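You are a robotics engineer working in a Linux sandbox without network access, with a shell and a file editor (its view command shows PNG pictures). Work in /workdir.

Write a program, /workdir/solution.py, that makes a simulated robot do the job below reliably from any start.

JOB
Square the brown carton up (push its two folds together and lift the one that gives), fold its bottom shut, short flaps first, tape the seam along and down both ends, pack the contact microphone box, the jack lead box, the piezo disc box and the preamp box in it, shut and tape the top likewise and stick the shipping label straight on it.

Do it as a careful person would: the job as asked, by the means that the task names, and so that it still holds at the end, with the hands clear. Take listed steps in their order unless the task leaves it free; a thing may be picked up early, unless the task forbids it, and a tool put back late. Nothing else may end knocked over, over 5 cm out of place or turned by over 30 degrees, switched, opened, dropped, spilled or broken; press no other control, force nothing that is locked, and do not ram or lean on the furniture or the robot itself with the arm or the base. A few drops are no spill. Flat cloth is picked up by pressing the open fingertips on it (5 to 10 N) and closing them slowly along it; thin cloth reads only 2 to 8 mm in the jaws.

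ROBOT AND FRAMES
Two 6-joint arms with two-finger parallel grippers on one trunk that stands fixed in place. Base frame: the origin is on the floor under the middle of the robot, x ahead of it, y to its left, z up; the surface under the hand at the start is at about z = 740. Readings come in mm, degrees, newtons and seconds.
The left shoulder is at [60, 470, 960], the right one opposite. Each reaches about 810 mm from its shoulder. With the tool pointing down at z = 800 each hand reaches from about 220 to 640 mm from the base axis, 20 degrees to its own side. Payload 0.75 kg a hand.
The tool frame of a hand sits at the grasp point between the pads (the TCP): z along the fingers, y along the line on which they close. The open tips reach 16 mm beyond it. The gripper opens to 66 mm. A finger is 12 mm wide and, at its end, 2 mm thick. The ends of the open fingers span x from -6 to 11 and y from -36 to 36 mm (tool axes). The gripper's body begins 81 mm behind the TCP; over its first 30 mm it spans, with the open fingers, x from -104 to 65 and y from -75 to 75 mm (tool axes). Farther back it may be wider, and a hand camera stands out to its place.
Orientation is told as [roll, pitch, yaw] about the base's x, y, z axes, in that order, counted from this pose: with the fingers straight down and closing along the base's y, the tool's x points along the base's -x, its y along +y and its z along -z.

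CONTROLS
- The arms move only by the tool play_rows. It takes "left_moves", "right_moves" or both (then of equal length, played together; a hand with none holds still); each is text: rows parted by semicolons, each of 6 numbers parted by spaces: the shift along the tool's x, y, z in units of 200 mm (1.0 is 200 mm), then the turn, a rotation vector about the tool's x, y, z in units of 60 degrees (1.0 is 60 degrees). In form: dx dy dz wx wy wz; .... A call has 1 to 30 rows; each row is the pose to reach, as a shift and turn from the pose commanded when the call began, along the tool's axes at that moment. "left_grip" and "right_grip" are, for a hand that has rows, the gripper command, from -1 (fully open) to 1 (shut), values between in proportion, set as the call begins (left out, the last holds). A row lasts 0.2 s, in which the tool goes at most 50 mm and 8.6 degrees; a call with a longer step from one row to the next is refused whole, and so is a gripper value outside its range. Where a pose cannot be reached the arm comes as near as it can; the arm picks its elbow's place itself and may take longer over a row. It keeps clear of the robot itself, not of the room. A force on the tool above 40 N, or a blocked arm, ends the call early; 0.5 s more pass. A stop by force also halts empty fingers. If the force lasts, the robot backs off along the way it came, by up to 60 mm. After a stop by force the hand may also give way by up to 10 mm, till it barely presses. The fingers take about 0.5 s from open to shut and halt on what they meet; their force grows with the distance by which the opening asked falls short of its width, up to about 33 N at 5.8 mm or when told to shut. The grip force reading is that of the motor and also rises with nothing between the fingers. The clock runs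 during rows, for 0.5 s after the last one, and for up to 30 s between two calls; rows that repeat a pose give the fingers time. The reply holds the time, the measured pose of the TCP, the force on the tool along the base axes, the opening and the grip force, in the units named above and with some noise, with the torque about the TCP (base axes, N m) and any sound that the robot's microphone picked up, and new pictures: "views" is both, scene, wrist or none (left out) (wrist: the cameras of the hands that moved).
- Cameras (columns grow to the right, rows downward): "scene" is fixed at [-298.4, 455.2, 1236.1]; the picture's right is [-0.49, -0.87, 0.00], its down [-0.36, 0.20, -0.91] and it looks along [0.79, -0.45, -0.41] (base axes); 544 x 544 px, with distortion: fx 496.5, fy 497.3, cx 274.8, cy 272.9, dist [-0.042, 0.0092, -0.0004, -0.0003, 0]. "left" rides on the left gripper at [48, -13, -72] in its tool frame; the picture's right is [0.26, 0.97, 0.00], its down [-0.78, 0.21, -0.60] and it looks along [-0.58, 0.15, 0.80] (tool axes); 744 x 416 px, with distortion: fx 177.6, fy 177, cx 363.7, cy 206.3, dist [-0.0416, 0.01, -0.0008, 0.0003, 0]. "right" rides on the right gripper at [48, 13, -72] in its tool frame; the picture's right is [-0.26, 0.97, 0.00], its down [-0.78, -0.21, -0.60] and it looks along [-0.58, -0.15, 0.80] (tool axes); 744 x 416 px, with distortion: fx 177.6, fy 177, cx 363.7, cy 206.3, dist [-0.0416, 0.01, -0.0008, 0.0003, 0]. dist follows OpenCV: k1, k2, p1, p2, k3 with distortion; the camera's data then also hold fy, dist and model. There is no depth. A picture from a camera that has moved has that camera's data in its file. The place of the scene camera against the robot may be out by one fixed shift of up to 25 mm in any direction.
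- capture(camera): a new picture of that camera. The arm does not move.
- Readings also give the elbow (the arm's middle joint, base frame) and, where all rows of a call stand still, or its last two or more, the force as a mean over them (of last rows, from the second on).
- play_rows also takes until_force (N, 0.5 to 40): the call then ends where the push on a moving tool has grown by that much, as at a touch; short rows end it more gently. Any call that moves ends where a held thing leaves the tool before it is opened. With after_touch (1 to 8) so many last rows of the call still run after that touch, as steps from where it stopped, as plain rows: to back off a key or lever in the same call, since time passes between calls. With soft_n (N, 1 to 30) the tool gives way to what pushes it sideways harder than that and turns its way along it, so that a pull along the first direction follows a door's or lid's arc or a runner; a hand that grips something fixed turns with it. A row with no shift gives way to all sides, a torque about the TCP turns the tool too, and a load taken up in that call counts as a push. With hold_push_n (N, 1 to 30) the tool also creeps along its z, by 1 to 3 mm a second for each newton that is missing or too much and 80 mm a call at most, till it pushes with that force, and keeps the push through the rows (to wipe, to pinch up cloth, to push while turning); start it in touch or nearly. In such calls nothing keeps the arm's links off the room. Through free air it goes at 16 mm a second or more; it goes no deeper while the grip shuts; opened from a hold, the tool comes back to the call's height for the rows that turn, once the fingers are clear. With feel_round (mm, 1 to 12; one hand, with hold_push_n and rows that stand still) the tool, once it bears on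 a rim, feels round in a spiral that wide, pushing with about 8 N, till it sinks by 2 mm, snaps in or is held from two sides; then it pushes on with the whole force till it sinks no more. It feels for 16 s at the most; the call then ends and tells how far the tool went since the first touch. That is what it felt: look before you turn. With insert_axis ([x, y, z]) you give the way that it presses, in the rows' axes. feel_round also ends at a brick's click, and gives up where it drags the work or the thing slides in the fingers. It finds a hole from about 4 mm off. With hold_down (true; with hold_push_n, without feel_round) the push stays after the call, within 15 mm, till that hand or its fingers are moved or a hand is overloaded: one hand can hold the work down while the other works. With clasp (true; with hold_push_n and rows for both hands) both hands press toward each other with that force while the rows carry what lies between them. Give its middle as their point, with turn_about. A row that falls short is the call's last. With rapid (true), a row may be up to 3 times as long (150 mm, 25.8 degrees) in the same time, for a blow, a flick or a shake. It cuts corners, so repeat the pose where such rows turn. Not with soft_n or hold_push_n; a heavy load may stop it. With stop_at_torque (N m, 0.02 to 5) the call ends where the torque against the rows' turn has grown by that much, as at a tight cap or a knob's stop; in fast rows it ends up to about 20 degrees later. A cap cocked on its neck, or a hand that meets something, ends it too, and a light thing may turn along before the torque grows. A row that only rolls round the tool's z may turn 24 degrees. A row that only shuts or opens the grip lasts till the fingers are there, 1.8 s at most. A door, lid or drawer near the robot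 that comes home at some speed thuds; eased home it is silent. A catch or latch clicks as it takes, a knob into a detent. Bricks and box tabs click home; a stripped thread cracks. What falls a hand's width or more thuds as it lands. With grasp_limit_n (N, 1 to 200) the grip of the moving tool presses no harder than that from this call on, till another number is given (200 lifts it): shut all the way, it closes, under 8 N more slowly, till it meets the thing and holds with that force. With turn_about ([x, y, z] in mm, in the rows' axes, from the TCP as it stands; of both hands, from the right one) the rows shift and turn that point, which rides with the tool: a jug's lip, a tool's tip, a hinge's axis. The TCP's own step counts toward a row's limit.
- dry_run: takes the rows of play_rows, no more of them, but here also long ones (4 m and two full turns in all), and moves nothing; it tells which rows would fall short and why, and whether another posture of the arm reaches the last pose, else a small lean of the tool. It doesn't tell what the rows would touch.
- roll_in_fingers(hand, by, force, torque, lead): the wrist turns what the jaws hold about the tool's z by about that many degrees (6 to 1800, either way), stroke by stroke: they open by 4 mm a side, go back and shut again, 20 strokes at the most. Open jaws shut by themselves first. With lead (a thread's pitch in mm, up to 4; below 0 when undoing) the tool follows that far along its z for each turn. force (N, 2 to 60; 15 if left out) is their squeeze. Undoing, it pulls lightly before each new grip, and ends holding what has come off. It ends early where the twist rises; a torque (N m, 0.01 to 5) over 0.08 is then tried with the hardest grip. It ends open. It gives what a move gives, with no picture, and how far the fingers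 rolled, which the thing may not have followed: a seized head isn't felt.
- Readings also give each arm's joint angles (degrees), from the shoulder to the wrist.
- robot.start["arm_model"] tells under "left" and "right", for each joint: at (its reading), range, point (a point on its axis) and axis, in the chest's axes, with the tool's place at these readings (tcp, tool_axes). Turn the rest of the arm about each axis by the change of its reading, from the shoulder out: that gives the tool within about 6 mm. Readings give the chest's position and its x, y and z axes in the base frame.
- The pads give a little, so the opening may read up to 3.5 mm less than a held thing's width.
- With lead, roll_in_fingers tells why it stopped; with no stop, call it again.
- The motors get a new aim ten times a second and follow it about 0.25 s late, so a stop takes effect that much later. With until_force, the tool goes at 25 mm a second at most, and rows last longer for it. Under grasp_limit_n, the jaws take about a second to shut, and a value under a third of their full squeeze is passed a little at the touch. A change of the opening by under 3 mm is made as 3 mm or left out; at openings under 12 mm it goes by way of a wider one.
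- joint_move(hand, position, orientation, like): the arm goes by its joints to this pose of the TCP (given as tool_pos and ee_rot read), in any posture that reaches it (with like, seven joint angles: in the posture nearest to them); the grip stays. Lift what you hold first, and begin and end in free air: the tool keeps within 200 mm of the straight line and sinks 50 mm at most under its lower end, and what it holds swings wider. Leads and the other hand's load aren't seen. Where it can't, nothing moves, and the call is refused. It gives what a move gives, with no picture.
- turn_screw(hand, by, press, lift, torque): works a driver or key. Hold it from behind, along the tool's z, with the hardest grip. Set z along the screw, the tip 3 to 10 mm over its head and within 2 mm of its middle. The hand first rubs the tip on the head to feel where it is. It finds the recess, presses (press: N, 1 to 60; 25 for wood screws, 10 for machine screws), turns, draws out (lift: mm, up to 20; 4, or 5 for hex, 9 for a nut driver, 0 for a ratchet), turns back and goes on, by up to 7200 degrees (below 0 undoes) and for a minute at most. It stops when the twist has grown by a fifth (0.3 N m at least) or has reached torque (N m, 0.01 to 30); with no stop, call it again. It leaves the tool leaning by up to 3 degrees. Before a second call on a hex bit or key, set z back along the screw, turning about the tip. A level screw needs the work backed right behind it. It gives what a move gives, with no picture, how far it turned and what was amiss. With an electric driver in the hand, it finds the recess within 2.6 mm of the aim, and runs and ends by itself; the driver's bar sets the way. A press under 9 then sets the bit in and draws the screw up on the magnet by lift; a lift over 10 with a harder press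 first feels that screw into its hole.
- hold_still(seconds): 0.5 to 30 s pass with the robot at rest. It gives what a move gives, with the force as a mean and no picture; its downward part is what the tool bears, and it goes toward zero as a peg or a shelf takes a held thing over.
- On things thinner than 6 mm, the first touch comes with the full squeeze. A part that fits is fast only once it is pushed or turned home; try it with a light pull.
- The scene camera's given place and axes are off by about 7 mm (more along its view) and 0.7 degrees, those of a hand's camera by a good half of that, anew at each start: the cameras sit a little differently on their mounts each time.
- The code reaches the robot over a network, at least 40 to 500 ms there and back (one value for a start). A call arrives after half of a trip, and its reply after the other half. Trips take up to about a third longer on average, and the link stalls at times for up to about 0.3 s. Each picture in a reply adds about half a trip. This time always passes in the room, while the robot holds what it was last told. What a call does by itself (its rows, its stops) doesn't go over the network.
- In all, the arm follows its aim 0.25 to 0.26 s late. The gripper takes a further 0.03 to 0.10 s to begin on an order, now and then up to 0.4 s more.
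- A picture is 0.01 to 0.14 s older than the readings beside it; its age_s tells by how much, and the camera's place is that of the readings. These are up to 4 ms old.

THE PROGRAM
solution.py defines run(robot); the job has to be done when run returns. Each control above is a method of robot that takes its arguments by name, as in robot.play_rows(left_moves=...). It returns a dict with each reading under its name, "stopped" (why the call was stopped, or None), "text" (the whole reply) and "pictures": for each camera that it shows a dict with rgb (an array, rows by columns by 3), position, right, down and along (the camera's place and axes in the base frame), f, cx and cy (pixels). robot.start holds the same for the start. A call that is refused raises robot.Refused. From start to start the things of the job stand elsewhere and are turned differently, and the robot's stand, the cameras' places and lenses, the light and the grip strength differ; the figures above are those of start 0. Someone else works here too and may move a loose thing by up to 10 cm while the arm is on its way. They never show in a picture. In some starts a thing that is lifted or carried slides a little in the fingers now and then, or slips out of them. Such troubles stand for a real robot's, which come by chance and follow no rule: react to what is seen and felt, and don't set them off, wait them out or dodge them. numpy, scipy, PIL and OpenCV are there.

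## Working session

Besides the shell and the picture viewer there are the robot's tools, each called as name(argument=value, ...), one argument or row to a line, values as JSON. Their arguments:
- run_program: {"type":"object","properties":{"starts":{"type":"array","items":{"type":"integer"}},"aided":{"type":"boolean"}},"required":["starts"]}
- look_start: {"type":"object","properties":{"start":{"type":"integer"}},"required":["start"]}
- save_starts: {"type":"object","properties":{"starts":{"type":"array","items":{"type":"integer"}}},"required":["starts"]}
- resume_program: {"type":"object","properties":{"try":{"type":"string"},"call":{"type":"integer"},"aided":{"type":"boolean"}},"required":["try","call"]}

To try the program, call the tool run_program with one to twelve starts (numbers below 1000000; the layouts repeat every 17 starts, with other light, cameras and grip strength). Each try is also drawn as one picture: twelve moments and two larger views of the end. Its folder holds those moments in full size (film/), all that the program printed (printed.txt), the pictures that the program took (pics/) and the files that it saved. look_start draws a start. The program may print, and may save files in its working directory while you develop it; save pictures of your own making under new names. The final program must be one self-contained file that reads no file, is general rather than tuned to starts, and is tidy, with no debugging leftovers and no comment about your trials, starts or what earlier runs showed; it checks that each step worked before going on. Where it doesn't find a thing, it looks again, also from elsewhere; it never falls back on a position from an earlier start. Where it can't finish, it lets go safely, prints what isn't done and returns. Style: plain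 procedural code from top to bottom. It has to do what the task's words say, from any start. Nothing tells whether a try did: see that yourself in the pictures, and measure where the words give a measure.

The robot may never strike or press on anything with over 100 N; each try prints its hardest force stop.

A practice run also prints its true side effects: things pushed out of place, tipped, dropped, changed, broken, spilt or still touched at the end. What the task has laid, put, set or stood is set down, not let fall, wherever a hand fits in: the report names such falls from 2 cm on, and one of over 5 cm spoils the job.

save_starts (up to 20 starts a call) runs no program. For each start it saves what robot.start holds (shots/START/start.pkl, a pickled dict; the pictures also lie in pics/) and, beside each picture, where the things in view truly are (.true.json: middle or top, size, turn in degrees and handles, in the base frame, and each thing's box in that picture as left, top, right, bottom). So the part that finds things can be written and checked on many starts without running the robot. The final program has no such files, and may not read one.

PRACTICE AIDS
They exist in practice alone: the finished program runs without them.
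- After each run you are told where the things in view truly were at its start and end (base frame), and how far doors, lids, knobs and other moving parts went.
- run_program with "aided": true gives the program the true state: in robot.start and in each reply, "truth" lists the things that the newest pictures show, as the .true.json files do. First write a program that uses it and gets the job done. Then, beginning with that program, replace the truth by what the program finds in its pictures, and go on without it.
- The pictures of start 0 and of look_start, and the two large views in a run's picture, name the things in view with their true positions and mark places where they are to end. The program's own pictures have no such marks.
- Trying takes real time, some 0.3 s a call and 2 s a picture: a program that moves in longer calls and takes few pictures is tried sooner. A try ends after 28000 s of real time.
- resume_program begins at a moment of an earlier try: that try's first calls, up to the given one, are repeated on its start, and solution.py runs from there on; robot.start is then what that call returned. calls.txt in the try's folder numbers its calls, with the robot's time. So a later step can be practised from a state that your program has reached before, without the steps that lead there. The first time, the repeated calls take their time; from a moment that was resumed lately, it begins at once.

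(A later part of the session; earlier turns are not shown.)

```bash
cd /workdir && cat src/3shapes.py src/5see.py src/6find.py
```

```text
# ---------------------------------------------------------------- shapes of things

def solid(corners):
    """A convex body: its faces' planes, which of them are broad enough to show, and points along its edges."""
    corners = np.array(corners, float)
    hull, marks = ConvexHull(corners), []
    faces, numbers = np.unique(hull.equations.round(5), axis=0, return_inverse=True)
    for a, triangle, neighbours in zip(numbers.ravel(), hull.simplices, hull.neighbors):
        for k, b in enumerate(numbers.ravel()[neighbours]):
            start, end = corners[np.delete(triangle, k)]
            if a < b and norm(end - start) > 5:
                shares = np.linspace(0, 1, 2 * int(norm(end - start) // 9 + 1) + 1)[1::2]
                marks += [(start + t * (end - start), unit(end - start), (a, b)) for t in shares]
    points, ways, pairs = map(np.array, zip(*marks))
    depths = np.ptp(corners @ faces[:, :3].T, axis=0)
    return dict(normals=faces[:, :3], reach=-faces[:, 3], broad=(depths < 4) | (depths.min() > 4),
                points=points, ways=ways, faces=pairs)


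def block(x, y, z):
    return solid([(a * x, b * y, c * z) for a in (-0.5, 0.5) for b in (-0.5, 0.5) for c in (-0.5, 0.5)])


def drum(radius, height):
    return solid([radius * heading(a) + b * height * EZ for a in range(0, 360, 15) for b in (-0.5, 0.5)])


LONG, SHORT, DEEP, FLAP, CARD = 210.0, 150.0, 96.0, 76.0, 3.5
WALLS = (block(LONG, CARD, DEEP), block(SHORT, CARD, DEEP - 8))
FLAPS = (block(LONG - 4, CARD, FLAP), block(SHORT - 4, CARD, FLAP))
BOXES = {"contact microphone box": (78, 52, 36), "jack lead box": (84, 50, 32),
         "piezo disc box": (62, 48, 28), "preamp box": (66, 46, 34)}
BOX_SHAPES = {name: block(*size) for name, size in BOXES.items()}
ROLL, HANDLE, ROLLER = drum(54.5, 48), block(128, 22, 30), V(186.5, -33, 0)
LABEL = block(114, 76, 0.2)
LEAFLET = solid([(x, y, z) for x, z in ((235, 0), (400, 270), (560, 270), (560, 0)) for y in (-250, 230)])
FINGER = [solid([(x, y, z) for xs, ys, z in ends for x in xs for y in ys]) for ends in (
    (((-2, 9), (0, 2), 16), ((-20, 20), (3, 22), -35)), (((-20, 26), (3, 26), -40), ((-24, 34), (4, 28), -66)))]


def finger_parts(pose, width):
    p, R = pose
    return [(shape, p + s * width / 2 * R[:, 1], R * V(1, s, 1)) for s in (-1, 1) for shape in FINGER]


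def flaps(end, *angles):
    return {"%s%d" % (end, i): angle for i, angle in enumerate(angles)}


def carton_parts(c):
    """The carton's panels. Its sides count back, left, front, right; flaps are shut at 90 and open at 0."""
    R = about_z(c["phi"]) @ spin(EX * (c["tilt"] - 90))
    z = c["z"] if c["tilt"] else TABLE + CARD + SHORT / 2 * sind(c["theta"])
    middle, a, b = V(c["x"], c["y"], z), LONG / 2 * EX, SHORT / 2 * heading(c["theta"])
    parts = []
    for i, (to_wall, along) in enumerate(((-b, a), (a, b), (b, -a), (-a, -b))):
        along = unit(along)
        out = np.cross(along, EZ)
        wall = to_wall + CARD / 2 * out
        parts.append((WALLS[i % 2], middle + R @ wall, R @ np.column_stack([along, -out, EZ])))
        for up, angle in ((EZ, c["upper%d" % i]), (-EZ, c["lower%d" % i])):
            way = up * cosd(angle) - out * sind(angle)
            hinge = wall + up * (DEEP / 2 - 4 * (i % 2))
            parts.append((FLAPS[i % 2], middle + R @ (hinge + FLAP / 2 * way),
                          R @ np.column_stack([along, np.cross(way, along), way])))
    return parts


def pose_of(thing):
    p, R = thing.get("base", (ZERO, np.eye(3)))
    return p + R @ V(thing["x"], thing["y"], thing["z"]), R @ about_z(thing["phi"]) @ spin(V(thing["roll"], thing["pitch"], 0))


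def parts_of(name, thing):
    """The solids that make up a thing, each as (shape, position, axes)."""
    if name == "carton":
        return carton_parts(thing)
    p, R = pose_of(thing)
    if name == "gun":
        return [(ROLL, p + R @ V(81, 27, 0), R), (HANDLE, p + R @ V(-44, 0, 0), R)]
    return [(LABEL if name == "label" else BOX_SHAPES[name], p, R)]


def planes(parts):
    """The faces of all the parts as normals and offsets, and where each part's faces begin."""
    normals = [shape["normals"] @ R.T for shape, p, R in parts]
    offsets = [shape["reach"] + n @ p for (shape, p, R), n in zip(parts, normals)]
    return np.vstack(normals), np.concatenate(offsets), np.cumsum([0] + [len(n) for n in normals[:-1]])


def edge_points(parts):
    return np.vstack([p + shape["points"] @ R.T for shape, p, R in parts])


def distance_between(ours, theirs):
    return min(gaps(np.c_[edge_points(a), edge_points(a)[:, 0] * 0], planes(b)).min() for a, b in ((ours, theirs), (theirs, ours)))


# ---------------------------------------------------------------- seeing

HUES = {"carton": [(36, 16, 0.16, 1)], "gun": [(0, 13, 0.3, 1), (29, 10, 0.58, 1), (27, 14, 0.13, 0.4)],
        "contact microphone box": [(148, 28, 0.2, 1)], "jack lead box": [(212, 22, 0.27, 1)],
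        "piezo disc box": [(53, 11, 0.42, 1)], "preamp box": [(357, 16, 0.2, 1)]}
OPPONENTS = V((0.12, 0.2, 0.06), (1, -1, 0), (0.5, 0.5, -1))


def ramp(x, low, high):
    return np.clip((x - low) / (high - low), 0, 1)


def likeness(name, rgb):
    """From 0 to 1, how much each pixel of a picture has the thing's colour."""
    hue, saturation, value = np.moveaxis(cv2.cvtColor(rgb.astype(np.float32), cv2.COLOR_RGB2HSV), -1, 0)
    if name == "label":
        return ramp(value, 130, 200) * ramp(saturation, 0.25, 0.13)
    saturation = saturation * (1 + ramp(value, 225, 250))
    shades = [weight * ramp(np.abs(wrap(hue - middle)), 1.4 * width, 0.8 * width) * ramp(saturation, 0.7 * least, 1.3 * least)
              for middle, width, least, weight in HUES[name]]
    return ramp(value, 12, 35) * np.max(shades, axis=0)


def eye(view):
    """The calibrated place and axes of the camera that took a view."""
    c = view["camera"]
    p, R = fk(c, view["arms"][c][0] + S["offset"][c]) if c in HANDS else (ZERO, np.eye(3))
    place, axes = S["seat"][c]
    return p + R @ (place + S["mount"][c][:3]), R @ axes @ spin(S["mount"][c][3:])


def project(view, points):
    p, R = eye(view)
    local = (points - p) @ R
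    x, y = np.moveaxis(np.clip(local[..., :2] / np.maximum(local[..., 2:], 1e-3), -3, 3), -1, 0)
    (k1, k2, p1, p2, k3), r2, K = view["dist"], x * x + y * y, view["lens"]
    gain = 1 + r2 * (k1 + r2 * (k2 + r2 * k3))
    return np.stack([K[0, 2] + K[0, 0] * (x * gain + 2 * p1 * x * y + p2 * (r2 + 2 * x * x)),
                     K[1, 2] + K[1, 1] * (y * gain + 2 * p2 * x * y + p1 * (r2 + 2 * y * y))], axis=-1)


def rays(view, pixels):
    flat = cv2.undistortPoints(pixels.reshape(-1, 1, 2).astype(float), view["lens"], view["dist"])[:, 0]
    ways = np.c_[flat, np.ones(len(flat))] @ eye(view)[1].T
    return ways / np.linalg.norm(ways, axis=1)[:, None]


def sample(image, pixels, outside=0):
    return cv2.remap(image, pixels.astype(np.float32), None, cv2.INTER_LINEAR, borderValue=outside)


def cast(origin, ways, solids):
    """How far each ray goes before it meets one of the solids."""
    normals, offsets, firsts = solids
    slope = ways @ normals.T + 1e-12
    t = (offsets - normals @ origin) / slope
    enter = np.maximum.reduceat(np.where(slope < 0, t, -1e9), firsts, axis=1)
    leave = np.minimum.reduceat(np.where(slope > 0, t, 1e9), firsts, axis=1)
    return np.where((enter < leave) & (enter > 0), enter, 1e4).min(axis=1)


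def mask(view):
    """Note how far each pixel of a view sees before the robot is in the way; gives the pixels that see the table."""
    size = view["rgb"].shape
    grid = np.mgrid[1.5:size[0]:4, 1.5:size[1]:4][::-1].transpose(1, 2, 0)
    origin, ways, body, parts = eye(view)[0], rays(view, grid), [], FIXTURES[1:]
    for h, (angles, width) in view["arms"].items():
        parts += finger_parts(fk(h, angles + S["offset"][h]), width)
        if h != view["camera"]:
            body += list(balls(h, angles + S["offset"][h], width)[2 * len(FINGER_BALLS):] - np.r_[origin, -5])
    body = np.array(body)
    along = ways @ body[:, :3].T
    meets = (along > 0) & (np.sum(body[:, :3] ** 2, axis=1) - along ** 2 < body[:, 3] ** 2)
    free = np.minimum(np.where(meets, along, 1e4).min(axis=1), cast(origin, ways, planes(parts)))
    view["free"] = cv2.resize(cv2.erode(free.reshape(grid.shape[:2]), np.ones((3, 3))), size[1::-1],
                              interpolation=cv2.INTER_NEAREST).astype(np.float32)
    return grid.reshape(-1, 2)[cast(origin, ways, planes(FIXTURES[:1])) < free]


def snap(camera):
    """A picture, white-balanced on the grey mat, with what it takes to place its camera."""
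    reply = S["robot"].capture(camera=camera)
    picture = reply["pictures"][camera]
    if camera not in S["seat"]:
        p, R = reading(camera) if camera in HANDS else (ZERO, np.eye(3))
        S["seat"][camera] = (R.T @ (picture["position"] - p),
                             R.T @ np.column_stack([picture["right"], picture["down"], picture["along"]]))
    view = dict(camera=camera, arms={h: (motors(h), opening(h)) for h in HANDS},
                rgb=np.array(picture["rgb"], np.float32), dist=np.array(picture.get("dist", np.zeros(5)), float),
                lens=V((picture["f"], 0, picture["cx"]), (0, picture.get("fy", picture["f"]), picture["cy"]), (0, 0, 1)))
    columns, rows = mask(view).astype(int).T
    colours = view["rgb"][rows, columns]
    grey = colours[(np.ptp(colours, axis=1) < 0.27 * colours.max(axis=1)) & (colours.max(axis=1) < 240)
                   & (colours.min(axis=1) > 70) & (colours[:, 2] > 0.87 * colours[:, 0])]
    S["cast"].setdefault(camera, [np.ones((1, 3))]).append(grey / grey.mean(axis=1, keepdims=True))
    view["rgb"] /= np.median(np.vstack(S["cast"][camera][:12]), axis=0)
    keep_shot(camera, reply)  #dbg
    return view


def contour(name, view, alone=False):
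    """The edge points of a thing that a view shows as the border of a coloured face.

    Gives their numbers, their pixels, the way out of the face, and whether the thing ends there.
    """
    parts, origin = parts_of(name, WORLD[name]), eye(view)[0]
    points = edge_points(parts)
    ways = np.vstack([shape["ways"] @ R.T for shape, p, R in parts])
    normals = np.vstack([shape["normals"][shape["faces"]] @ R.T for shape, p, R in parts])
    distance = np.linalg.norm(points - origin, axis=1)
    sight = (points - origin) / distance[:, None]
    shown = (np.sum(normals * sight[:, None], axis=2) < 0) & np.vstack([shape["broad"][shape["faces"]] for shape, p, R in parts])
    pixels = project(view, points)
    if alone:
        clear = cast(origin, sight, planes(parts)) > distance - 3
    else:
        clear = np.minimum(cast(origin, sight, obstacles(props=False)), sample(view["free"], pixels[None])[0]) > distance - 3
    ids = np.flatnonzero((shown.sum(axis=1) == 1) & clear)
    if not len(ids):
        return ids, pixels[ids], pixels[ids], clear[ids]
    pixels, outward = pixels[ids], normals[ids, shown[ids, 0].astype(int)]
    out = (project(view, points[ids] + ways[ids]) - pixels) @ V((0, 1), (-1, 0))
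    out *= (np.sign(np.sum(out * (project(view, points[ids] + outward) - pixels), axis=1)) / (np.linalg.norm(out, axis=1) + 1e-9))[:, None]
    inside, outside = (cast(origin, rays(view, pixels + k * out), planes(parts)) < distance[ids] + 400 for k in (-3, 4))
    return ids[inside], pixels[inside], out[inside], ~outside[inside]


def edges_near(name, view, pixels, out, scale, span=10):
    """Across each contour point: where colour edges lie (in steps of `scale` pixels) and how well they suit."""
    across = np.arange(-span - 3, span + 4) * scale
    image = cv2.GaussianBlur(view["rgb"], (0, 0), 0.5 * scale)
    lines = pixels[:, None] + across[:, None] * out[:, None]
    beside = (out @ V((0, 1), (-1, 0)))[:, None] * 1.5 * scale
    colours = sum(sample(image, lines + k * beside) for k in (-1, 0, 1)) / 3
    like, shades = likeness(name, colours), colours @ OPPONENTS.T
    step = np.linalg.norm(shades[:, 2:] - shades[:, :-2], axis=2)
    before, here, after = step[:, 1:-3], step[:, 2:-2], step[:, 3:-1]
    inside, outside = np.maximum(like[:, :-6], like[:, 1:-5]), np.minimum(like[:, 5:-1], like[:, 6:])
    seen = sample(view["free"], lines) > 150
    suit = (here > before) * (here >= after) * here / (here + 15) * inside * (1 - 0.65 * outside) * seen[:, :-6] * seen[:, 6:]
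    return np.arange(-span, span + 1) + np.clip(0.5 * (after - before) / (2 * here - after - before + 1e-6), -0.5, 0.5), suit


def refine(names, views, unknowns, scales):
    """Fit unknowns, each (holder, key, spread), so that the things' edges lie on those in the views."""
    spreads, total = V(*[spread for holder, key, spread in unknowns]), np.zeros(len(unknowns))
    for scale in scales:
        seen = [(name, view, *contour(name, view)[:3]) for name in names for view in views]
        seen = [entry for entry in seen if len(entry[2])]
        if not seen:
            return

        def across():
            points = {name: edge_points(parts_of(name, WORLD[name])) for name in names}
            return np.concatenate([np.sum((project(view, points[name][ids]) - pixels) * out, axis=1)
                                   for name, view, ids, pixels, out in seen]) / scale

        slopes = []
        for holder, key, spread in unknowns:
            holder[key] += 0.01 * spread
            slopes.append(across() / 0.01)
            holder[key] -= 0.01 * spread
        J, change = np.transpose(slopes), np.zeros(len(unknowns))
        places, suit = map(np.vstack, zip(*[edges_near(name, view, pixels, out, scale) for name, view, ids, pixels, out in seen]))
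        for width in (4.5, 3.5, 2.6, 2, 1.5, 1.2, 1.2):
            weights = suit * np.exp(-0.5 * ((places - (J @ change)[:, None]) / width) ** 2)
            weights /= (weights.sum(axis=1, keepdims=True) + 0.25) * 2 * width ** 2
            change = np.linalg.solve((J.T * weights.sum(axis=1)) @ J + np.eye(len(unknowns)),
                                     J.T @ np.sum(weights * places, axis=1) - total)
        total += change
        for (holder, key, spread), amount in zip(unknowns, change * spreads):
            holder[key] += amount


def matches(name, views, scale=1):
    """For each point of a thing's visible outline, whether it lies on a suitable edge."""
    found = []
    for view in views:
        ids, pixels, out, ends = contour(name, view)
        if ends.any():
            found += list(edges_near(name, view, pixels[ends], out[ends], scale, 2)[1].max(axis=1) > 0.15)
    return np.array(found)


def support(name, views):
    found = matches(name, views)
    return found.sum() / (len(found) + 6)


def try_angles(flap, views):
    """Set a flap of the carton to the angle that suits the views, if that is clearly better than its present one."""
    c, scores = WORLD["carton"], {}
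    for angle in (c[flap], *range(-70, 100, 8)):
        c[flap] = angle
        scores.setdefault(angle, np.sum(matches("carton", views, 2) - 0.7) + (0 if scores else 4))
    c[flap] = max(scores, key=scores.get)


def search(name, views, radius, turns):
    """The places (x, y, phi) round a thing's present one where its outline best parts its colour from the rest."""
    thing, step = WORLD[name], max(radius / 22, 5)
    shifts = np.mgrid[-radius:radius + 1:step, -radius:radius + 1:step, 0:1].reshape(3, -1).T
    maps = [cv2.GaussianBlur(np.where(view["free"] > 300, likeness(name, view["rgb"]), 0).astype(np.float32), (0, 0), 1.5)
            for view in views]
    first, found = thing["phi"], []
    for turn in turns:
        thing["phi"] = first + turn
        points, score = edge_points(parts_of(name, thing)), np.zeros(len(shifts))
        for view, like in zip(views, maps):
            origin = eye(view)[0]
            ids, pixels, out, ends = contour(name, view, alone=True)
            if ends.any():
                pick = np.flatnonzero(ends)[::1 + ends.sum() // 60]
                moved = points[ids[pick]] + shifts[:, None]
                margin = out[pick] * (1.4 * step * view["lens"][0, 0] / np.linalg.norm(moved - origin, axis=2))[..., None]
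                pixels = project(view, moved)
                seen = sample(view["free"], pixels + margin) > 300
                score += np.mean(seen * (sample(like, pixels - margin) - sample(like, pixels + margin)), axis=1)
        found += [(score[i], V(thing["x"], thing["y"], thing["phi"]) + shifts[i]) for i in np.argsort(-score)[:30]]
    thing["phi"], best = first, []
    for score, place in sorted(found, key=lambda entry: -entry[0]):
        if all(norm(place - other_place) > 25 for other_place in best):
            best.append(place)
    return best[:3]


# ---------------------------------------------------------------- finding things

LOOSE = dict(x=8, y=8, z=4, phi=10, roll=7, pitch=7)
FLAT = dict(x=8, y=8, z=1.5, phi=6)
LYING = dict(x=8, y=8, phi=4, theta=6)
UPRIGHT = dict(x=8, y=8, z=1, phi=5, theta=5, upper0=8, upper1=8, upper2=8, upper3=8)
SHUT = dict(x=4, y=4, phi=2, theta=3, lower0=5, lower2=5)
NEARLY_SHUT = dict(SHUT, x=8, y=8, phi=4, upper0=6, upper2=6)
CALIBRATION_VIEWS = ((280, 0, 70, 0), (250, -50, 55, -40), (270, 55, 60, 70), (300, 25, 42, -80), (250, -30, 50, 110),
                     (270, 70, 50, 0), (280, -60, 60, 40), (210, 0, 62, -110), (330, 10, 38, 25))
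COVERS = {"gun": V((80, 25, 0, 58), (140, -15, 0, 36), (180, -28, 0, 32), (-45, 0, 0, 20), (-92, 0, 0, 20)),
          "label": V((-30, 0, 0, 42), (30, 0, 0, 42))}
OTHER_VIEWS = ((300, 0, 70), (290, -60, 55), (290, 60, 55))


def middle_of(name):
    return np.mean([p for shape, p, R in parts_of(name, WORLD[name])], axis=0)


def unknowns_of(name, spreads):
    return [(WORLD[name], key, spread) for key, spread in spreads.items()]


def locate(name, views, spreads, radius=130):
    """Update a thing's pose from the views: near its last place, else within the radius. Tells whether it showed."""
    thing, last = WORLD[name], dict(WORLD[name])

    def attempt(x, y, phi):
        thing.update(last, x=x, y=y, phi=phi)
        refine([name], views, unknowns_of(name, spreads), (5, 3, 2, 1, 1)["base" not in thing:])
        angles = {key: thing[key] for key in spreads if key.startswith("upper")}
        for flap in angles:
            try_angles(flap, views)
        if any(thing[flap] != angles[flap] for flap in angles):
            refine([name], views, unknowns_of(name, spreads), (3, 2, 1, 1))
        return support(name, views), dict(thing)

    tries = [attempt(last["x"], last["y"], last["phi"])]
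    if tries[0][0] < 0.75 and radius:
        thing.update(last)
        turns = range(-90, 90, 15) if name in BOXES else range(-40, 41, 8)
        tries += [attempt(*place) for place in search(name, views, radius, turns)]
    share, best = max(tries, key=lambda entry: entry[0])
    thing.update(best)  #dbg
    report(name, views, share, len(tries))  #dbg
    thing.update(best if share > 0.55 else last)
    return share > 0.55


def look_for(name, spreads, hands=HANDS):
    """Go and look at a thing, from other sides too if need be. Tells whether it showed."""
    views = []
    for standpoint, radius in zip(OTHER_VIEWS, (130, 250, 250)):
        turn_to({h: (middle_of(name) + 30 * SIDE[h] * EY * (len(hands) - 1), *standpoint) for h in hands})
        views = views[-3:] + [snap(camera) for camera in (*hands, "scene")]
        if locate(name, views, spreads, radius):
            return True
    return False


def find(name, spreads, hands=HANDS):
    if not look_for(name, spreads, hands):
        raise Failed("the %s is not to be seen" % name)
    return WORLD[name]


def reach_for(name, spreads, paths, width):
    """Swing to the start of paths that lead to a thing. Tells whether the thing is still in its place."""
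    thing, last = WORLD[name], dict(WORLD[name])
    reach(paths, {h: width for h in paths})
    settle(paths)
    views = [snap(camera) for camera in (*paths, "scene")]
    if not locate(name, views, spreads):
        log("  unseen: support %.2f of %d" % (support(name, views), len(matches(name, views))))  #dbg
        return np.sum(matches(name, views) - 0.3) > -8
    if norm([thing[key] - last[key] for key in ("x", "y", "phi")]) > 9:
        log("  MOVED %s" % np.round([thing[key] - last[key] for key in ("x", "y", "phi")]))  #dbg
        return False
    thing.update(last)
    return True


def carry(h, name, grasp):
    """Note that a hand holds a thing, at the pose `grasp` in the tool's frame."""
    (p, R), cover = grasp, COVERS.get(name, V((0, 0, 0, 48)))
    S["grasp"][h], S["held"][h] = grasp, np.c_[p + cover[:, :3] @ R.T, cover[:, 3]]
    if name == "gun":
        S["load"][h], S["contact"][h] = (3.5, p + R @ V(70, 16, 0)), p + R @ ROLLER


def empty(h):
    S["held"][h], S["load"][h], S["contact"][h] = np.zeros((0, 4)), (0.0, ZERO), 16 * EZ


def release(h, name, z):
    """Note that a thing has left a hand and lies below it, with its middle at the height z."""
    (p, R), (place, axes) = where(h), S["grasp"][h]
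    WORLD[name] = dict(zip("xy", p + R @ place), z=z, phi=bearing(R @ axes[:, 0]), roll=0, pitch=0)
    empty(h)


def holds(h, width):
    return abs(opening(h) - width + 1) < 4


def bring(h, pose):
    """The tool pose that brings what the hand holds to a pose."""
    p, R = S["grasp"][h]
    return pose[0] - pose[1] @ R.T @ p, pose[1] @ R.T


def look_in_hand(h, name, spreads, cameras):
    """Measure how a thing sits in the hand. Tells whether it showed."""
    (p, R), (place, axes) = where(h), S["grasp"][h]
    WORLD[name] = dict(base=(p + R @ place, R @ axes), x=0, y=0, z=0, phi=0, roll=0, pitch=0)
    empty(h)
    shown = locate(name, [snap(camera) for camera in cameras], spreads, 0)
    place, axes = pose_of(WORLD.pop(name))
    carry(h, name, (R.T @ (place - p), R.T @ axes))
    return shown


def calibrate():
    """Find the flat carton, and from many looks at it the joints' offsets and the cameras' mounts."""
    S["props"] = [(block(600, 1400, 160), V(500, 0, TABLE), np.eye(3))]
    WORLD["carton"] = dict(x=450, y=0, z=0, phi=90, theta=2, tilt=0, **flaps("upper", 0, 0, 0, 0), **flaps("lower", 0, 0, 0, 0))
    swing({h: parked(h) for h in HANDS}, {h: 66 for h in HANDS})
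    unknowns = unknowns_of("carton", dict(x=15, y=15, phi=5))
    unknowns += [(S["offset"][h], i, spread) for h in HANDS for i, spread in enumerate((1, 0.5, 0.5, 3, 2, 3))]
    unknowns += [(S["mount"][c], i, spread) for c in S["mount"]
                 for i, spread in enumerate(np.repeat((4, 0.3) if c in HANDS else (12, 0.7), 3))]
    for attempt in range(3):
        views = [snap("scene")]
        if not locate("carton", views, dict(x=15, y=15, phi=5), 220):
            find("carton", dict(x=15, y=15, phi=5))
        target = middle_of("carton")
        S["props"][1:] = [(LEAFLET, level(target, TABLE), np.eye(3))]
        for i in range(len(CALIBRATION_VIEWS)):
            turn_to({h: (target + 70 * SIDE[h] * EY, *CALIBRATION_VIEWS[i - 3 * (h == "left")]) for h in HANDS[::(-1) ** i]})
            views += [snap(h) for h in HANDS]
        for scales in ((6, 4, 3, 2), (1, 1, 1)):
            refine(["carton"], views, unknowns, scales)
            for view in views:
                mask(view)
        for h in HANDS:
            resync(h)
        if np.percentile([support("carton", [view]) for view in views], 15) > 0.6:
            return
        for values in (*S["offset"].values(), *S["mount"].values()):
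            values[:] = 0
    raise Failed("the cameras do not agree on the carton")


def survey():
    """Find the boxes on the carton's left, and the tape gun and the label on its right."""
    target, views = middle_of("carton"), []
    for standpoint in OTHER_VIEWS:
        turn_to({"left": (target + 330 * EY, *standpoint), "right": (target - 360 * EY + 30 * EZ, *standpoint)})
        views += [snap(h) for h in HANDS]
    views.append(snap("scene"))
    S["props"] = S["props"][1:]
    guesses = [(name, 310, TABLE + 6 + size[2] / 2, LOOSE) for name, size in BOXES.items()]
    for name, aside, z, spreads in guesses + [("gun", -290, TABLE + 29, FLAT), ("label", -430, TABLE + 75, FLAT)]:
        WORLD[name] = dict(x=target[0], y=target[1] + aside, z=z, phi=0, roll=0, pitch=0)
        if not locate(name, views, spreads, 230):
            find(name, spreads, HANDS[aside < 0:][:1])
    label = WORLD["label"]
    S["props"].append((block(118, 120, 148), level(middle_of("label"), TABLE) + 26 * heading(label["phi"]), about_z(label["phi"])))
```

```bash
cd /workdir && cat src/8tape.py src/90pack.py src/91label.py
```

```text
# ---------------------------------------------------------------- taping

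GUN_IN_HAND = dict(x=5, y=1, z=3, phi=1.5, roll=1.5, pitch=4)
TAIL = 50


def take_gun():
    """Grip the gun's handle next to the roll and lift it. Tells whether it is in the jaws.

    Its weight may turn it in the jaws till its tail rests on the hand.
    """
    p, R = pose_of(find("gun", FLAT, ["right"]))
    grasp = (p + R @ V(4, 0, -7), R @ frame(V(sind(32), 0, -cosd(32)), EX))
    if not reach_for("gun", FLAT, {"right": [shifted(grasp, 70 * EZ), grasp, shifted(grasp, 200 * EZ)]}, 54):
        return False
    if go({"right": grasp}, 14):
        settle(["right"])
        grip(["right"], 0, 4)
    show("gun", ["right"])  #dbg
    if S.get("weak"): grip(["right"], 0, 6, grasp_limit_n=17)  #dbg
    if not holds("right", 22):
        grip(["right"], 54)
        withdraw(["right"], 80 * EZ)
        return False
    S.setdefault("rest", grasp)
    hanging = frame(V(sind(41), 0, -cosd(41)), EX).T
    del WORLD["gun"]
    carry("right", "gun", (hanging @ V(-1, 0, 8), hanging))
    go({"right": shifted(grasp, 150 * EZ)}, 12)
    if S.get("weak"): grip(["right"], 0, 4, grasp_limit_n=200)  #dbg
    look_in_hand("right", "gun", GUN_IN_HAND, ("right", "scene"))
    return True


def return_gun():
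    """Lay the gun down where it lay."""
    down = S["rest"]
    reach({"right": [shifted(down, 120 * EZ), down]})
    go({"right": shifted(down, 70 * EZ)}, 14)
    settle(["right"])
    go({"right": shifted(down, 15 * EZ)}, 8)
    release("right", "gun", TABLE + 29)
    go({"right": shifted(S.pop("rest"), -2 * EZ)}, 5)
    show("gun down", ["right"])  #dbg
    grip(["right"], 54)
    go({"right": shifted(down, 80 * EZ)}, 14)


def tape_seam(press):
    """Roll the tape up the right end, along the seam and down the left end, and cut it there. The left hand holds the carton.

    Tells whether the tape was heard to run off in one piece.
    """
    top, u, v = carton_top()
    wall, lid = LONG / 2 + CARD + 12, CARD / 2 + 12

    def poses(along, height, lean, *forces):
        top, u, v = carton_top()
        R = frame(-v, -EZ * cosd(lean) - u * sind(lean)) @ about_y(cant)
        return {"left": aim("left"), "right": bring("right", (top + along * u + height * EZ - R @ ROLLER, R))}

    def pushes(along, height, lean, forward, down):
        return {"left": -(12 + press + min(abs(forward), 4) - down / 2) * EZ, "right": forward * u - down * EZ}

    def roll(keys, normal=None, n=5):
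        for key in keys:
            glide(poses, [course[-1], key], n, pushes)
            course.append(key)
            true_roller("%4.0f %3.0f %3.0f" % key[:3], *carton_top()[:2])  #dbg
            if norm(lag("right")) > 40 or not holds("right", 22):
                raise Failed("the tape gun is held up")
            if normal is not None:
                correct("right", normal)
            if norm(lag("left")[:2]) > 4:
                correct("left", EZ)

    course = [(-wall - 30, 25, -32, 0, 0)]
    outline = course + [(-wall - 22, -TAIL, -40), (-wall, lid, -20), (0, lid, -12), (wall, lid, 45), (wall, -TAIL, 59), (wall, -TAIL, 30)]
    go({"right": shifted(aim("right"), 50 * EZ)})
    look_at_seam()
    for _ in range(2):
        for cant in range(S.get("cant", 0), 16, 3):
            plan = trace("right", paths_of(poses, outline)["right"])
            if plan and min(q[2] for q in plan) > 40:
                break
        reach({"right": paths_of(poses, outline)["right"]})
        settle(["right"])
        if not look_in_hand("right", "gun", GUN_IN_HAND, ("right", "scene")):
            raise Failed("the tape gun is not to be seen in the hand")
        log("cant %d grasp %s %s" % (cant, S["grasp"]["right"][0].round(1), S["contact"]["right"].round(1)))  #dbg
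        if angle_between(poses(*course[0])["right"][1], aim("right")[1]) < 4:
            break
    roll([(-wall - 22, -TAIL, -40, 0, 0)], ZERO, 9)
    look_at_seam()
    roll([(-wall - 10, -TAIL, -40, 0, 0)], ZERO, 3)
    roll([(-wall, -TAIL, -40, press, 0)], u)
    felt = touch_point("right")
    roll([(-wall, -32, -38, press, -2)], u)
    S["heard"] = ""
    roll([(-wall, -12, -30, press, -2), (-wall, -6, -26, 4, -2)], u)
    for more in range(0, 20, 2):
        roll([(-wall + 4 + 1.5 * more, lid - 5 + 0.5 * more, -21, 2, -1)], n=3 if more else 5)
        if (touch_point("right") - felt) @ u > 18:
            break
    else:
        raise Failed("the tape gun does not get over the carton's edge")
    roll([(max(course[-1][0] + 8, -98), lid, -20, 1.5, 3)], n=3)
    roll([(-80, lid, -18, 1, press), (-55, lid, -16, 1, press + 1), (-30, lid, -15, 1, press + 1)], EZ)
    hold_from_behind(top, u, v)
    look_at_seam()
    roll([(5, lid, -12, 1, press + 1), (40, lid, -5, 1, press + 2), (70, lid, 12, 1, press + 1)], EZ, 7)
    look_at_seam()
    roll([(92, lid, 28, 0, press - 1)], EZ, 7)
    roll([(wall - 12, lid - 1, 40, -1, 3), (wall - 2, lid - 10, 48, -2, 1)], n=4)
    look_at_seam()
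    roll([(wall, -10, 55, -press, 0)], u)
    whole = S["heard"].count("rip") > 5 and "snap" not in S["heard"]
    roll([(wall, -30, 59, -press, 2), (wall, -TAIL, 59, -press, 2)], u)
    roll([(wall, -TAIL, 46, -press / 2, 0), (wall + 2, -TAIL, 36, -press / 2, 0)], u)
    roll([(wall + 30, -TAIL + 10, 32, 0, 0), (wall + 30, lid + 25, 15, 0, 0)], ZERO, 7)
    return whole


def look_at_seam():
    locate("carton", [snap("scene")], SHUT, 0)


def hold_from_behind(top, u, v):
    """Move the left hand from the seam to the back flap, where it keeps the carton from sliding."""
    back = about_z(17) @ v
    side = tip(top + 15 * u + 52 * v + 4 * EZ, frame(-back * sind(52) - EZ * cosd(52), back))
    now = aim("left")
    S["push"]["left"] = ZERO
    go({"left": shifted(now, 20 * u + 25 * EZ)}, 8)
    go({"left": shifted(now, 60 * u + 50 * v + 45 * EZ)}, 18)
    go({"left": shifted(side, 25 * EZ + 10 * v)}, 18)
    settle(["left"])
    hold_down(side, 14)
    show("behind", ["left"])  #dbg


def tails_show():
    """Whether the tape runs down both ends: there the middle of the wall is of a stronger colour than its sides."""
    top, u, v = carton_top()
    ends = {h: top + SIDE[h] * (LONG / 2 + CARD) * u for h in HANDS}
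    turn_to({"right": (ends["right"] - 40 * EZ, 200, 75, 35), "left": (ends["left"] - 40 * EZ, 200, 0, 40)})
    views = {h: snap(h) for h in HANDS}
    locate("carton", [*views.values(), snap("scene")], SHUT)
    top, u, v = carton_top()
    across, down = np.meshgrid(np.arange(-52, 53, 2), np.arange(12, 32, 2))
    gains = []
    for h, view in views.items():
        wall = top + SIDE[h] * (LONG / 2 + CARD) * u + across[..., None] * v - down[..., None] * EZ
        red, green, blue = np.moveaxis(sample(view["rgb"], project(view, wall)), -1, 0)
        strength = (red - blue) / (red + blue + 1)
        gains.append(np.median(strength[np.abs(across) < 14]) - np.median(strength[np.abs(across) > 34]))
    log("  tails %s" % np.round(gains, 2)); ends_draw(views)  #dbg
    return min(gains) > 0.045
# ---------------------------------------------------------------- turning over and packing

SLOTS = {"contact microphone box": (35, 0, -15, 16, 0), "jack lead box": (-35, 0, 15, 16, 0),
         "piezo disc box": (37, 90, 10, 12, 36), "preamp box": (-37, -90, -10, 12, 32)}
BOX_IN_HAND = dict(x=5, y=1, z=4, phi=2, roll=2, pitch=6)
FLOOR = TABLE + 7.5


def cradle(place, flip):
    """Cradle two opposite corners in the open jaws and carry the carton to (x, y, phi).

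    With flip it is rolled half a turn about that diagonal on the way, onto its taped end.
    """
    c, corner = WORLD["carton"], V(LONG / 2 + CARD, SHORT / 2 + CARD)
    skew, z = bearing(corner), TABLE + (CARD + DEEP) / 2 if flip else c["z"]

    def poses(x, y, z, diagonal, roll, gap, force):
        T, pitch, hands = spin(roll * heading(diagonal)), 32 * cosd(roll) if flip else 55, {}
        for h in HANDS:
            out, up = SIDE[h] * T @ heading(diagonal + skew - 45), T @ EZ
            edge = V(x, y, z) + (-28 if flip else 22) * up + SIDE[h] * norm(corner) * heading(diagonal)
            hands[h] = tip(edge + out * (gap - 33 + 6 * abs(sind(pitch))), frame(-out * cosd(pitch) - up * sind(pitch), up))
        return hands

    def pushes(*key):
        return {h: -SIDE[h] * key[-1] * heading(key[3]) for h in HANDS}

    def stations(pose, *keys):
        return [(*np.add(pose, (0, 0, up, 0, 0)), gap, force) for up, gap, force in keys]

    def span():  #dbg
        return norm(np.subtract(*[where(h)[0] for h in HANDS])) - norm(np.subtract(*[aim(h)[0] for h in HANDS]))  #dbg

    now, end = (c["x"], c["y"], c["z"], c["phi"] - skew, 0), (*place[:2], z, place[2] + (skew if flip else -skew), 180 * flip)
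    clasp = stations(now, (60, 45, 0), (0, 45, 0), (0, 0, 0), (0, 0, 10))
    air = [(400, -15, 935, 100, angle, 0, 10) for angle in range(0, 181, 15)] if flip else stations(now, (18, 0, 10))
    down = stations(end, (18, 0, 10), (-5, 0, 10), (0, 0, 0), (16, 42, 0), (70, 46, 0))
    why(paths_of(poses, clasp + air + down), 66, "carton")  #dbg
    if not reach_for("carton", SHUT, paths_of(poses, clasp + air + down), 66):
        return
    glide(poses, clasp, 6, pushes)
    show("clasp %.0f" % span())  #dbg
    glide(poses, clasp[-1:] + air[:1], 8, pushes)
    show("up %.0f" % span())  #dbg
    if flip:
        glide(poses, air, 2, pushes)
        show("rolled %.0f" % span())  #dbg
        c.update(z=z, **flaps("upper", 0, 0, 0, 0), **flaps("lower", 90, 90, 90, 90))
    glide(poses, air[-1:] + down[:1], 13, pushes)
    glide(poses, down, 5, pushes)
    c.update(zip(("x", "y", "phi"), place))


def spread_long_flaps(place):
    """Pinch the long flaps, turn the carton to (x, y, phi) by them, and bend them outward to make room for the hand."""
    c = WORLD["carton"]

    def poses(x, y, phi, lift, angle, radius, lean, along, width, *forces):
        hands = {}
        for h in HANDS:
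            u, out = SIDE[h] * heading(phi), SIDE[h] * heading(phi - 90)
            hinge = V(x, y, c["z"] + DEEP / 2 + lift) + (SHORT + CARD) / 2 * out + along * u
            up, side = EZ * cosd(lean) + out * sind(lean), out * cosd(lean) - EZ * sind(lean)
            hands[h] = tip(on_flap(hinge, out, angle, radius, -min(width, 2)) + width / 2 * side, frame(-up * cosd(20) - u * sind(20), u))
        return hands

    def pushes(*key):
        return {h: SIDE[h] * key[-2] * heading(key[2] - 90) - key[-1] * EZ for h in HANDS}

    now = (c["x"], c["y"], c["phi"])
    keys = [(*now, 0, 0, 105, 0, 45, 0, 0, 0), (*now, 0, 0, 50, 0, 45, 0, 0, 0), (*now, 6, 0, 50, 0, 45, 0, 0, 0), (*place, 6, 0, 50, 0, 45, 0, 0, 0)]
    keys += [(*place, *key) for key in (
        (-2, 0, 50, 0, 45, 0, 0, 0), (-2, -30, 50, 30, 45, 0, 0, 0), (-2, -30, 50, 30, 45, 30, 0, 0), (0, -38, 52, 28, 15, 30, 0, 1), (0, -60, 54, 28, 0, 30, 2, 4),
        (0, -85, 56, 25, 0, 30, 0, 5), (0, -105, 56, 15, 0, 30, -1, 5), (0, -60, 56, 15, 0, 30, 0, 0), (0, -25, 105, 15, 0, 30, 0, 0))]
    if not reach_for("carton", UPRIGHT, paths_of(poses, keys), 40):
        return
    glide(poses, keys[:2], 5)
    grip(HANDS, 0)
    show("pinch")  #dbg
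    if min(map(opening, HANDS)) < 1:
        grip(HANDS, 40)
        withdraw(HANDS, 55 * EZ)
        return
    glide(poses, keys[1:3], 2)
    glide(poses, keys[2:4], 12)
    glide(poses, keys[3:6], 5)
    glide(poses, keys[5:7], 3, grips={h: 30 for h in HANDS})
    glide(poses, keys[6:], 6, pushes)
    c.update(zip(("x", "y", "phi"), place), upper0=-50, upper2=-50)


def pitched(roll, pitch):
    """Tool axes that point down, leaning about the x axis by roll and toward it by pitch."""
    return spin(roll * EX) @ frame(V(-sind(pitch), 0, -cosd(pitch)), EX)


def slot_pose(name):
    """The tool's pose that sets the held box down in its slot. The hand leans clear of the carton's wall."""
    (top, u, v), (across, turn, roll, pitch, under), (place, axes) = carton_top(), SLOTS[name], S["grasp"]["left"]
    R = about_z(bearing(u) + turn) @ pitched(roll, pitch)
    return level(top, FLOOR + under + np.abs(R @ axes)[2] @ BOXES[name] / 2) + across * v - R @ place, R


def box_grasp(name):
    """The tool's pose for the best grip across a box's width."""
    (p, R), height, choices = pose_of(WORLD[name]), BOXES[name][2], []
    for turn, roll, pitch in ((a, b, c) for a in (0, 180) for b in (0, -12, 12) for c in (6, 15, 24)):
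        grasp = tip(p + R[:, 2] * (height / 2 - min(height - 9 - abs(roll) / 2, 22)), R @ about_z(turn) @ pitched(roll, pitch))
        path = [shifted(grasp, -70 * grasp[1][:, 2]), grasp, shifted(grasp, 80 * EZ)]
        q = posture("left", path)
        if q is not None:
            room = min(headroom({"left": path}, 66, name), distance_between(finger_parts(grasp, 66), things_about(name)))
            choices.append((2 * min(room, 6) - abs(pitch - 15) / 3 - abs(roll) / 2 - abs(q[5]) / 30 + min(q[2] - 55, 0) / 2, grasp))
    if not choices:
        raise Failed("the %s is out of reach" % name)
    log("  grasp score %.0f" % max(c[0] for c in choices))  #dbg
    return max(choices, key=lambda choice: choice[0])[1]


def pick_box(name):
    """Pick a box up with the left hand. Tells whether it is in the jaws."""
    h = "left"
    find(name, LOOSE, [h])
    for _ in range(3):
        grasp, (p, R) = box_grasp(name), pose_of(WORLD[name])
        held = R.T @ (grasp[0] - p), R.T @ grasp[1]
        reach({h: [shifted(grasp, -70 * grasp[1][:, 2]), grasp, shifted(grasp, 80 * EZ)]}, {h: 66})
        settle([h])
        if not locate(name, [snap(h), snap("scene")], LOOSE):
            return False
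        if norm(middle_of(name) - p) < 10 and angle_between(pose_of(WORLD[name])[1], R) < 12:
            break
    p, R = pose_of(WORLD[name])
    grasp = p + R @ held[0], R @ held[1]
    go({h: shifted(grasp, -35 * grasp[1][:, 2])}, 14)
    settle([h])
    if go({h: grasp}, 7):
        grip([h], 0, 6, grasp_limit_n=14)
    show("held", [h])  #dbg
    if not holds(h, BOXES[name][1]):
        grip([h], 66)
    withdraw([h], 80 * EZ)
    if not holds(h, BOXES[name][1]):
        return False
    carry(h, name, (grasp[1].T @ (p - grasp[0]), grasp[1].T @ R))
    del WORLD[name]
    return True


def put_box(name):
    """Set the held box down in its slot. Tells whether it was still in the jaws by then."""
    h, width, (across, turn) = "left", BOXES[name][1], SLOTS[name][:2]
    put, (top, u, v) = slot_pose(name), carton_top()
    above = level(top, 910) + 25 * u + across / 3 * v, put[1]
    reach({h: [above, put]})
    settle([h])
    look_in_hand(h, name, BOX_IN_HAND, [h, "right"])
    locate("carton", [snap(camera) for camera in ("right", "scene")], UPRIGHT)
    if holds(h, width):
        put = slot_pose(name)
        held = S["held"][h]; empty(h); why({h: [shifted(put, 50 * EZ), put]}, width + 7, *BOXES); S["held"][h] = held  #dbg
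        go({h: shifted(put, -42 * put[1][:, 2] * cosd(turn) + 25 * EZ * abs(sind(turn)))}, 16)
        settle([h])
        go({h: put}, 6)
        show("put", [h])  #dbg
    held = holds(h, width)
    release(h, name, FLOOR + SLOTS[name][4] + BOXES[name][2] / 2)
    grip([h], width + 7, grasp_limit_n=200)
    go({h: shifted(aim(h), -40 * put[1][:, 2])}, 10)
    go({h: above})
    locate(name, [snap(h), snap("right")], LOOSE, 0)
    return held


# ---------------------------------------------------------------- the label

LABEL_IN_HAND = dict(x=4, y=4, z=4, phi=5, roll=3, pitch=7)
NIP, DROOP, ASIDE = 47, 37, -35


def nip(at, phi, turn, pitch=25):
    """The pose of jaws that lie one above the other at a point of the label, whose length runs along phi."""
    return tip(at, about_z(phi) @ about_y(pitch) @ about_z(turn) @ frame(EX, -EY))


def pick_label():
    """Pinch the edge of the label that overhangs its feeder and peel it off. Gives the fingers' turn from its length."""
    label = find("label", FLAT, ["right"])
    phi, edge = label["phi"], middle_of("label") - NIP * heading(label["phi"])

    def poses(turn, pitch, back, up):
        return {"right": nip(edge - back * heading(phi) + up * EZ, phi, turn, pitch)}

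    def course(turn, pitch):
        return [(turn, pitch, *key) for key in ((24, 60), (20, 0), (0, -1), (8, 15))] + [(turn, 25, 22, 60), (turn, 25, -10, 140)]

    def merit(keys):
        return min(headroom(paths_of(poses, keys), 26, "label"), 12) - abs(keys[0][0] + 10) / 6 - keys[0][1] / 3

    keys = max((course(turn, pitch) for turn in range(-40, 1, 10) for pitch in (25, 31, 37)), key=merit)
    turn = keys[0][0]
    log("turn %d %d" % keys[0][:2]); why(paths_of(poses, keys), 26, "label")  #dbg
    reach(paths_of(poses, keys), {"right": 26})
    for part in (keys[:2], keys[1:3]):
        glide(poses, part, 5)
        settle(["right"])
    grip(["right"], 0, 4)
    show("nipped", ["right"]); true_label()  #dbg
    glide(poses, keys[2:], 7)
    (p, R), hanging = nip(ZERO, 0, turn), about_y(DROOP)
    carry("right", "label", (R.T @ (NIP * hanging[:, 0] - p), R.T @ hanging))
    del WORLD["label"]
    return turn


def lay_label(turn):
    """Hang the label over the front flap, set it straight, and lower it from its far end on."""
    top, u, v = carton_top()
    reach({"right": [nip(top + ASIDE * v + along * u + height * EZ, bearing(u), turn) for along, height in ((-28, 85), (-48, 12))]})
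    settle(["right"])
    for view in ((210, -14, 55), (260, 5, 60), (240, -30, 45)):
        turn_to({"left": (top + ASIDE * v + 40 * EZ, *view)})
        if look_in_hand("right", "label", LABEL_IN_HAND, ["left", "scene"]):
            break
    locate("carton", [snap("left"), snap("scene")], SHUT)
    (top, u, v), (p, R), (place, axes) = carton_top(), aim("right"), S["grasp"]["right"]
    R = about_z(wrap(bearing(u) + 90 - bearing(R @ axes[:, 1]))) @ R
    start = tip(top + (ASIDE - (R @ (place - 16 * EZ)) @ v) * v - 28 * u + 2 * EZ, R)
    go({"right": shifted(start, 75 * EZ)}, 8)
    settle(["right"], 1)
    true_label()  #dbg
    for back, height in ((0, 58), (-16, 30), (-20, 10)):
        go({"right": shifted(start, back * u + height * EZ)}, 5)
        true_label()  #dbg
    WORLD["label"] = dict(zip("xyz", top + ASIDE * v + 2 * EZ), phi=bearing(u), roll=0, pitch=0)


def press_label():
    """Pin the label with the left hand, draw the right one out, and press the label down all along."""
    top, u, v = carton_top()

    def poses(along, height, force):
        return {"left": tip(top + along * u + ASIDE * v + height * EZ, frame(-EZ * cosd(40) - u * sind(40), u))}

    def dab(along):
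        glide(poses, [(along, 16, 0), (along, 4, 0), (along, 4, 9), (along, 4, 9)], 3, lambda *key: {"left": -key[2] * EZ})

    empty("right")
    reach(paths_of(poses, [(25, 60, 0), (-48, 4, 0)]), {"left": 40})
    go(poses(20, 16, 0), 12)
    settle(["left"])
    dab(20)
    grip(["right"], 14)
    go({"right": shifted(aim("right"), -28 * u + 3 * EZ)}, 5)
    go({"right": shifted(aim("right"), -50 * u - 60 * v + 60 * EZ)}, 16)
    for last, along in zip((20, 50, 35, 5, -10, -24, -37), (50, 35, 5, -10, -24, -37, -50)):
        glide(poses, [(last, 4, 9), (last, 4, 0), (last, 18, 0), (along, 16, 0)], 2, lambda *key: {"left": -key[2] * EZ})
        dab(along)
        true_label()  #dbg
    withdraw(["left"], 70 * EZ)
```

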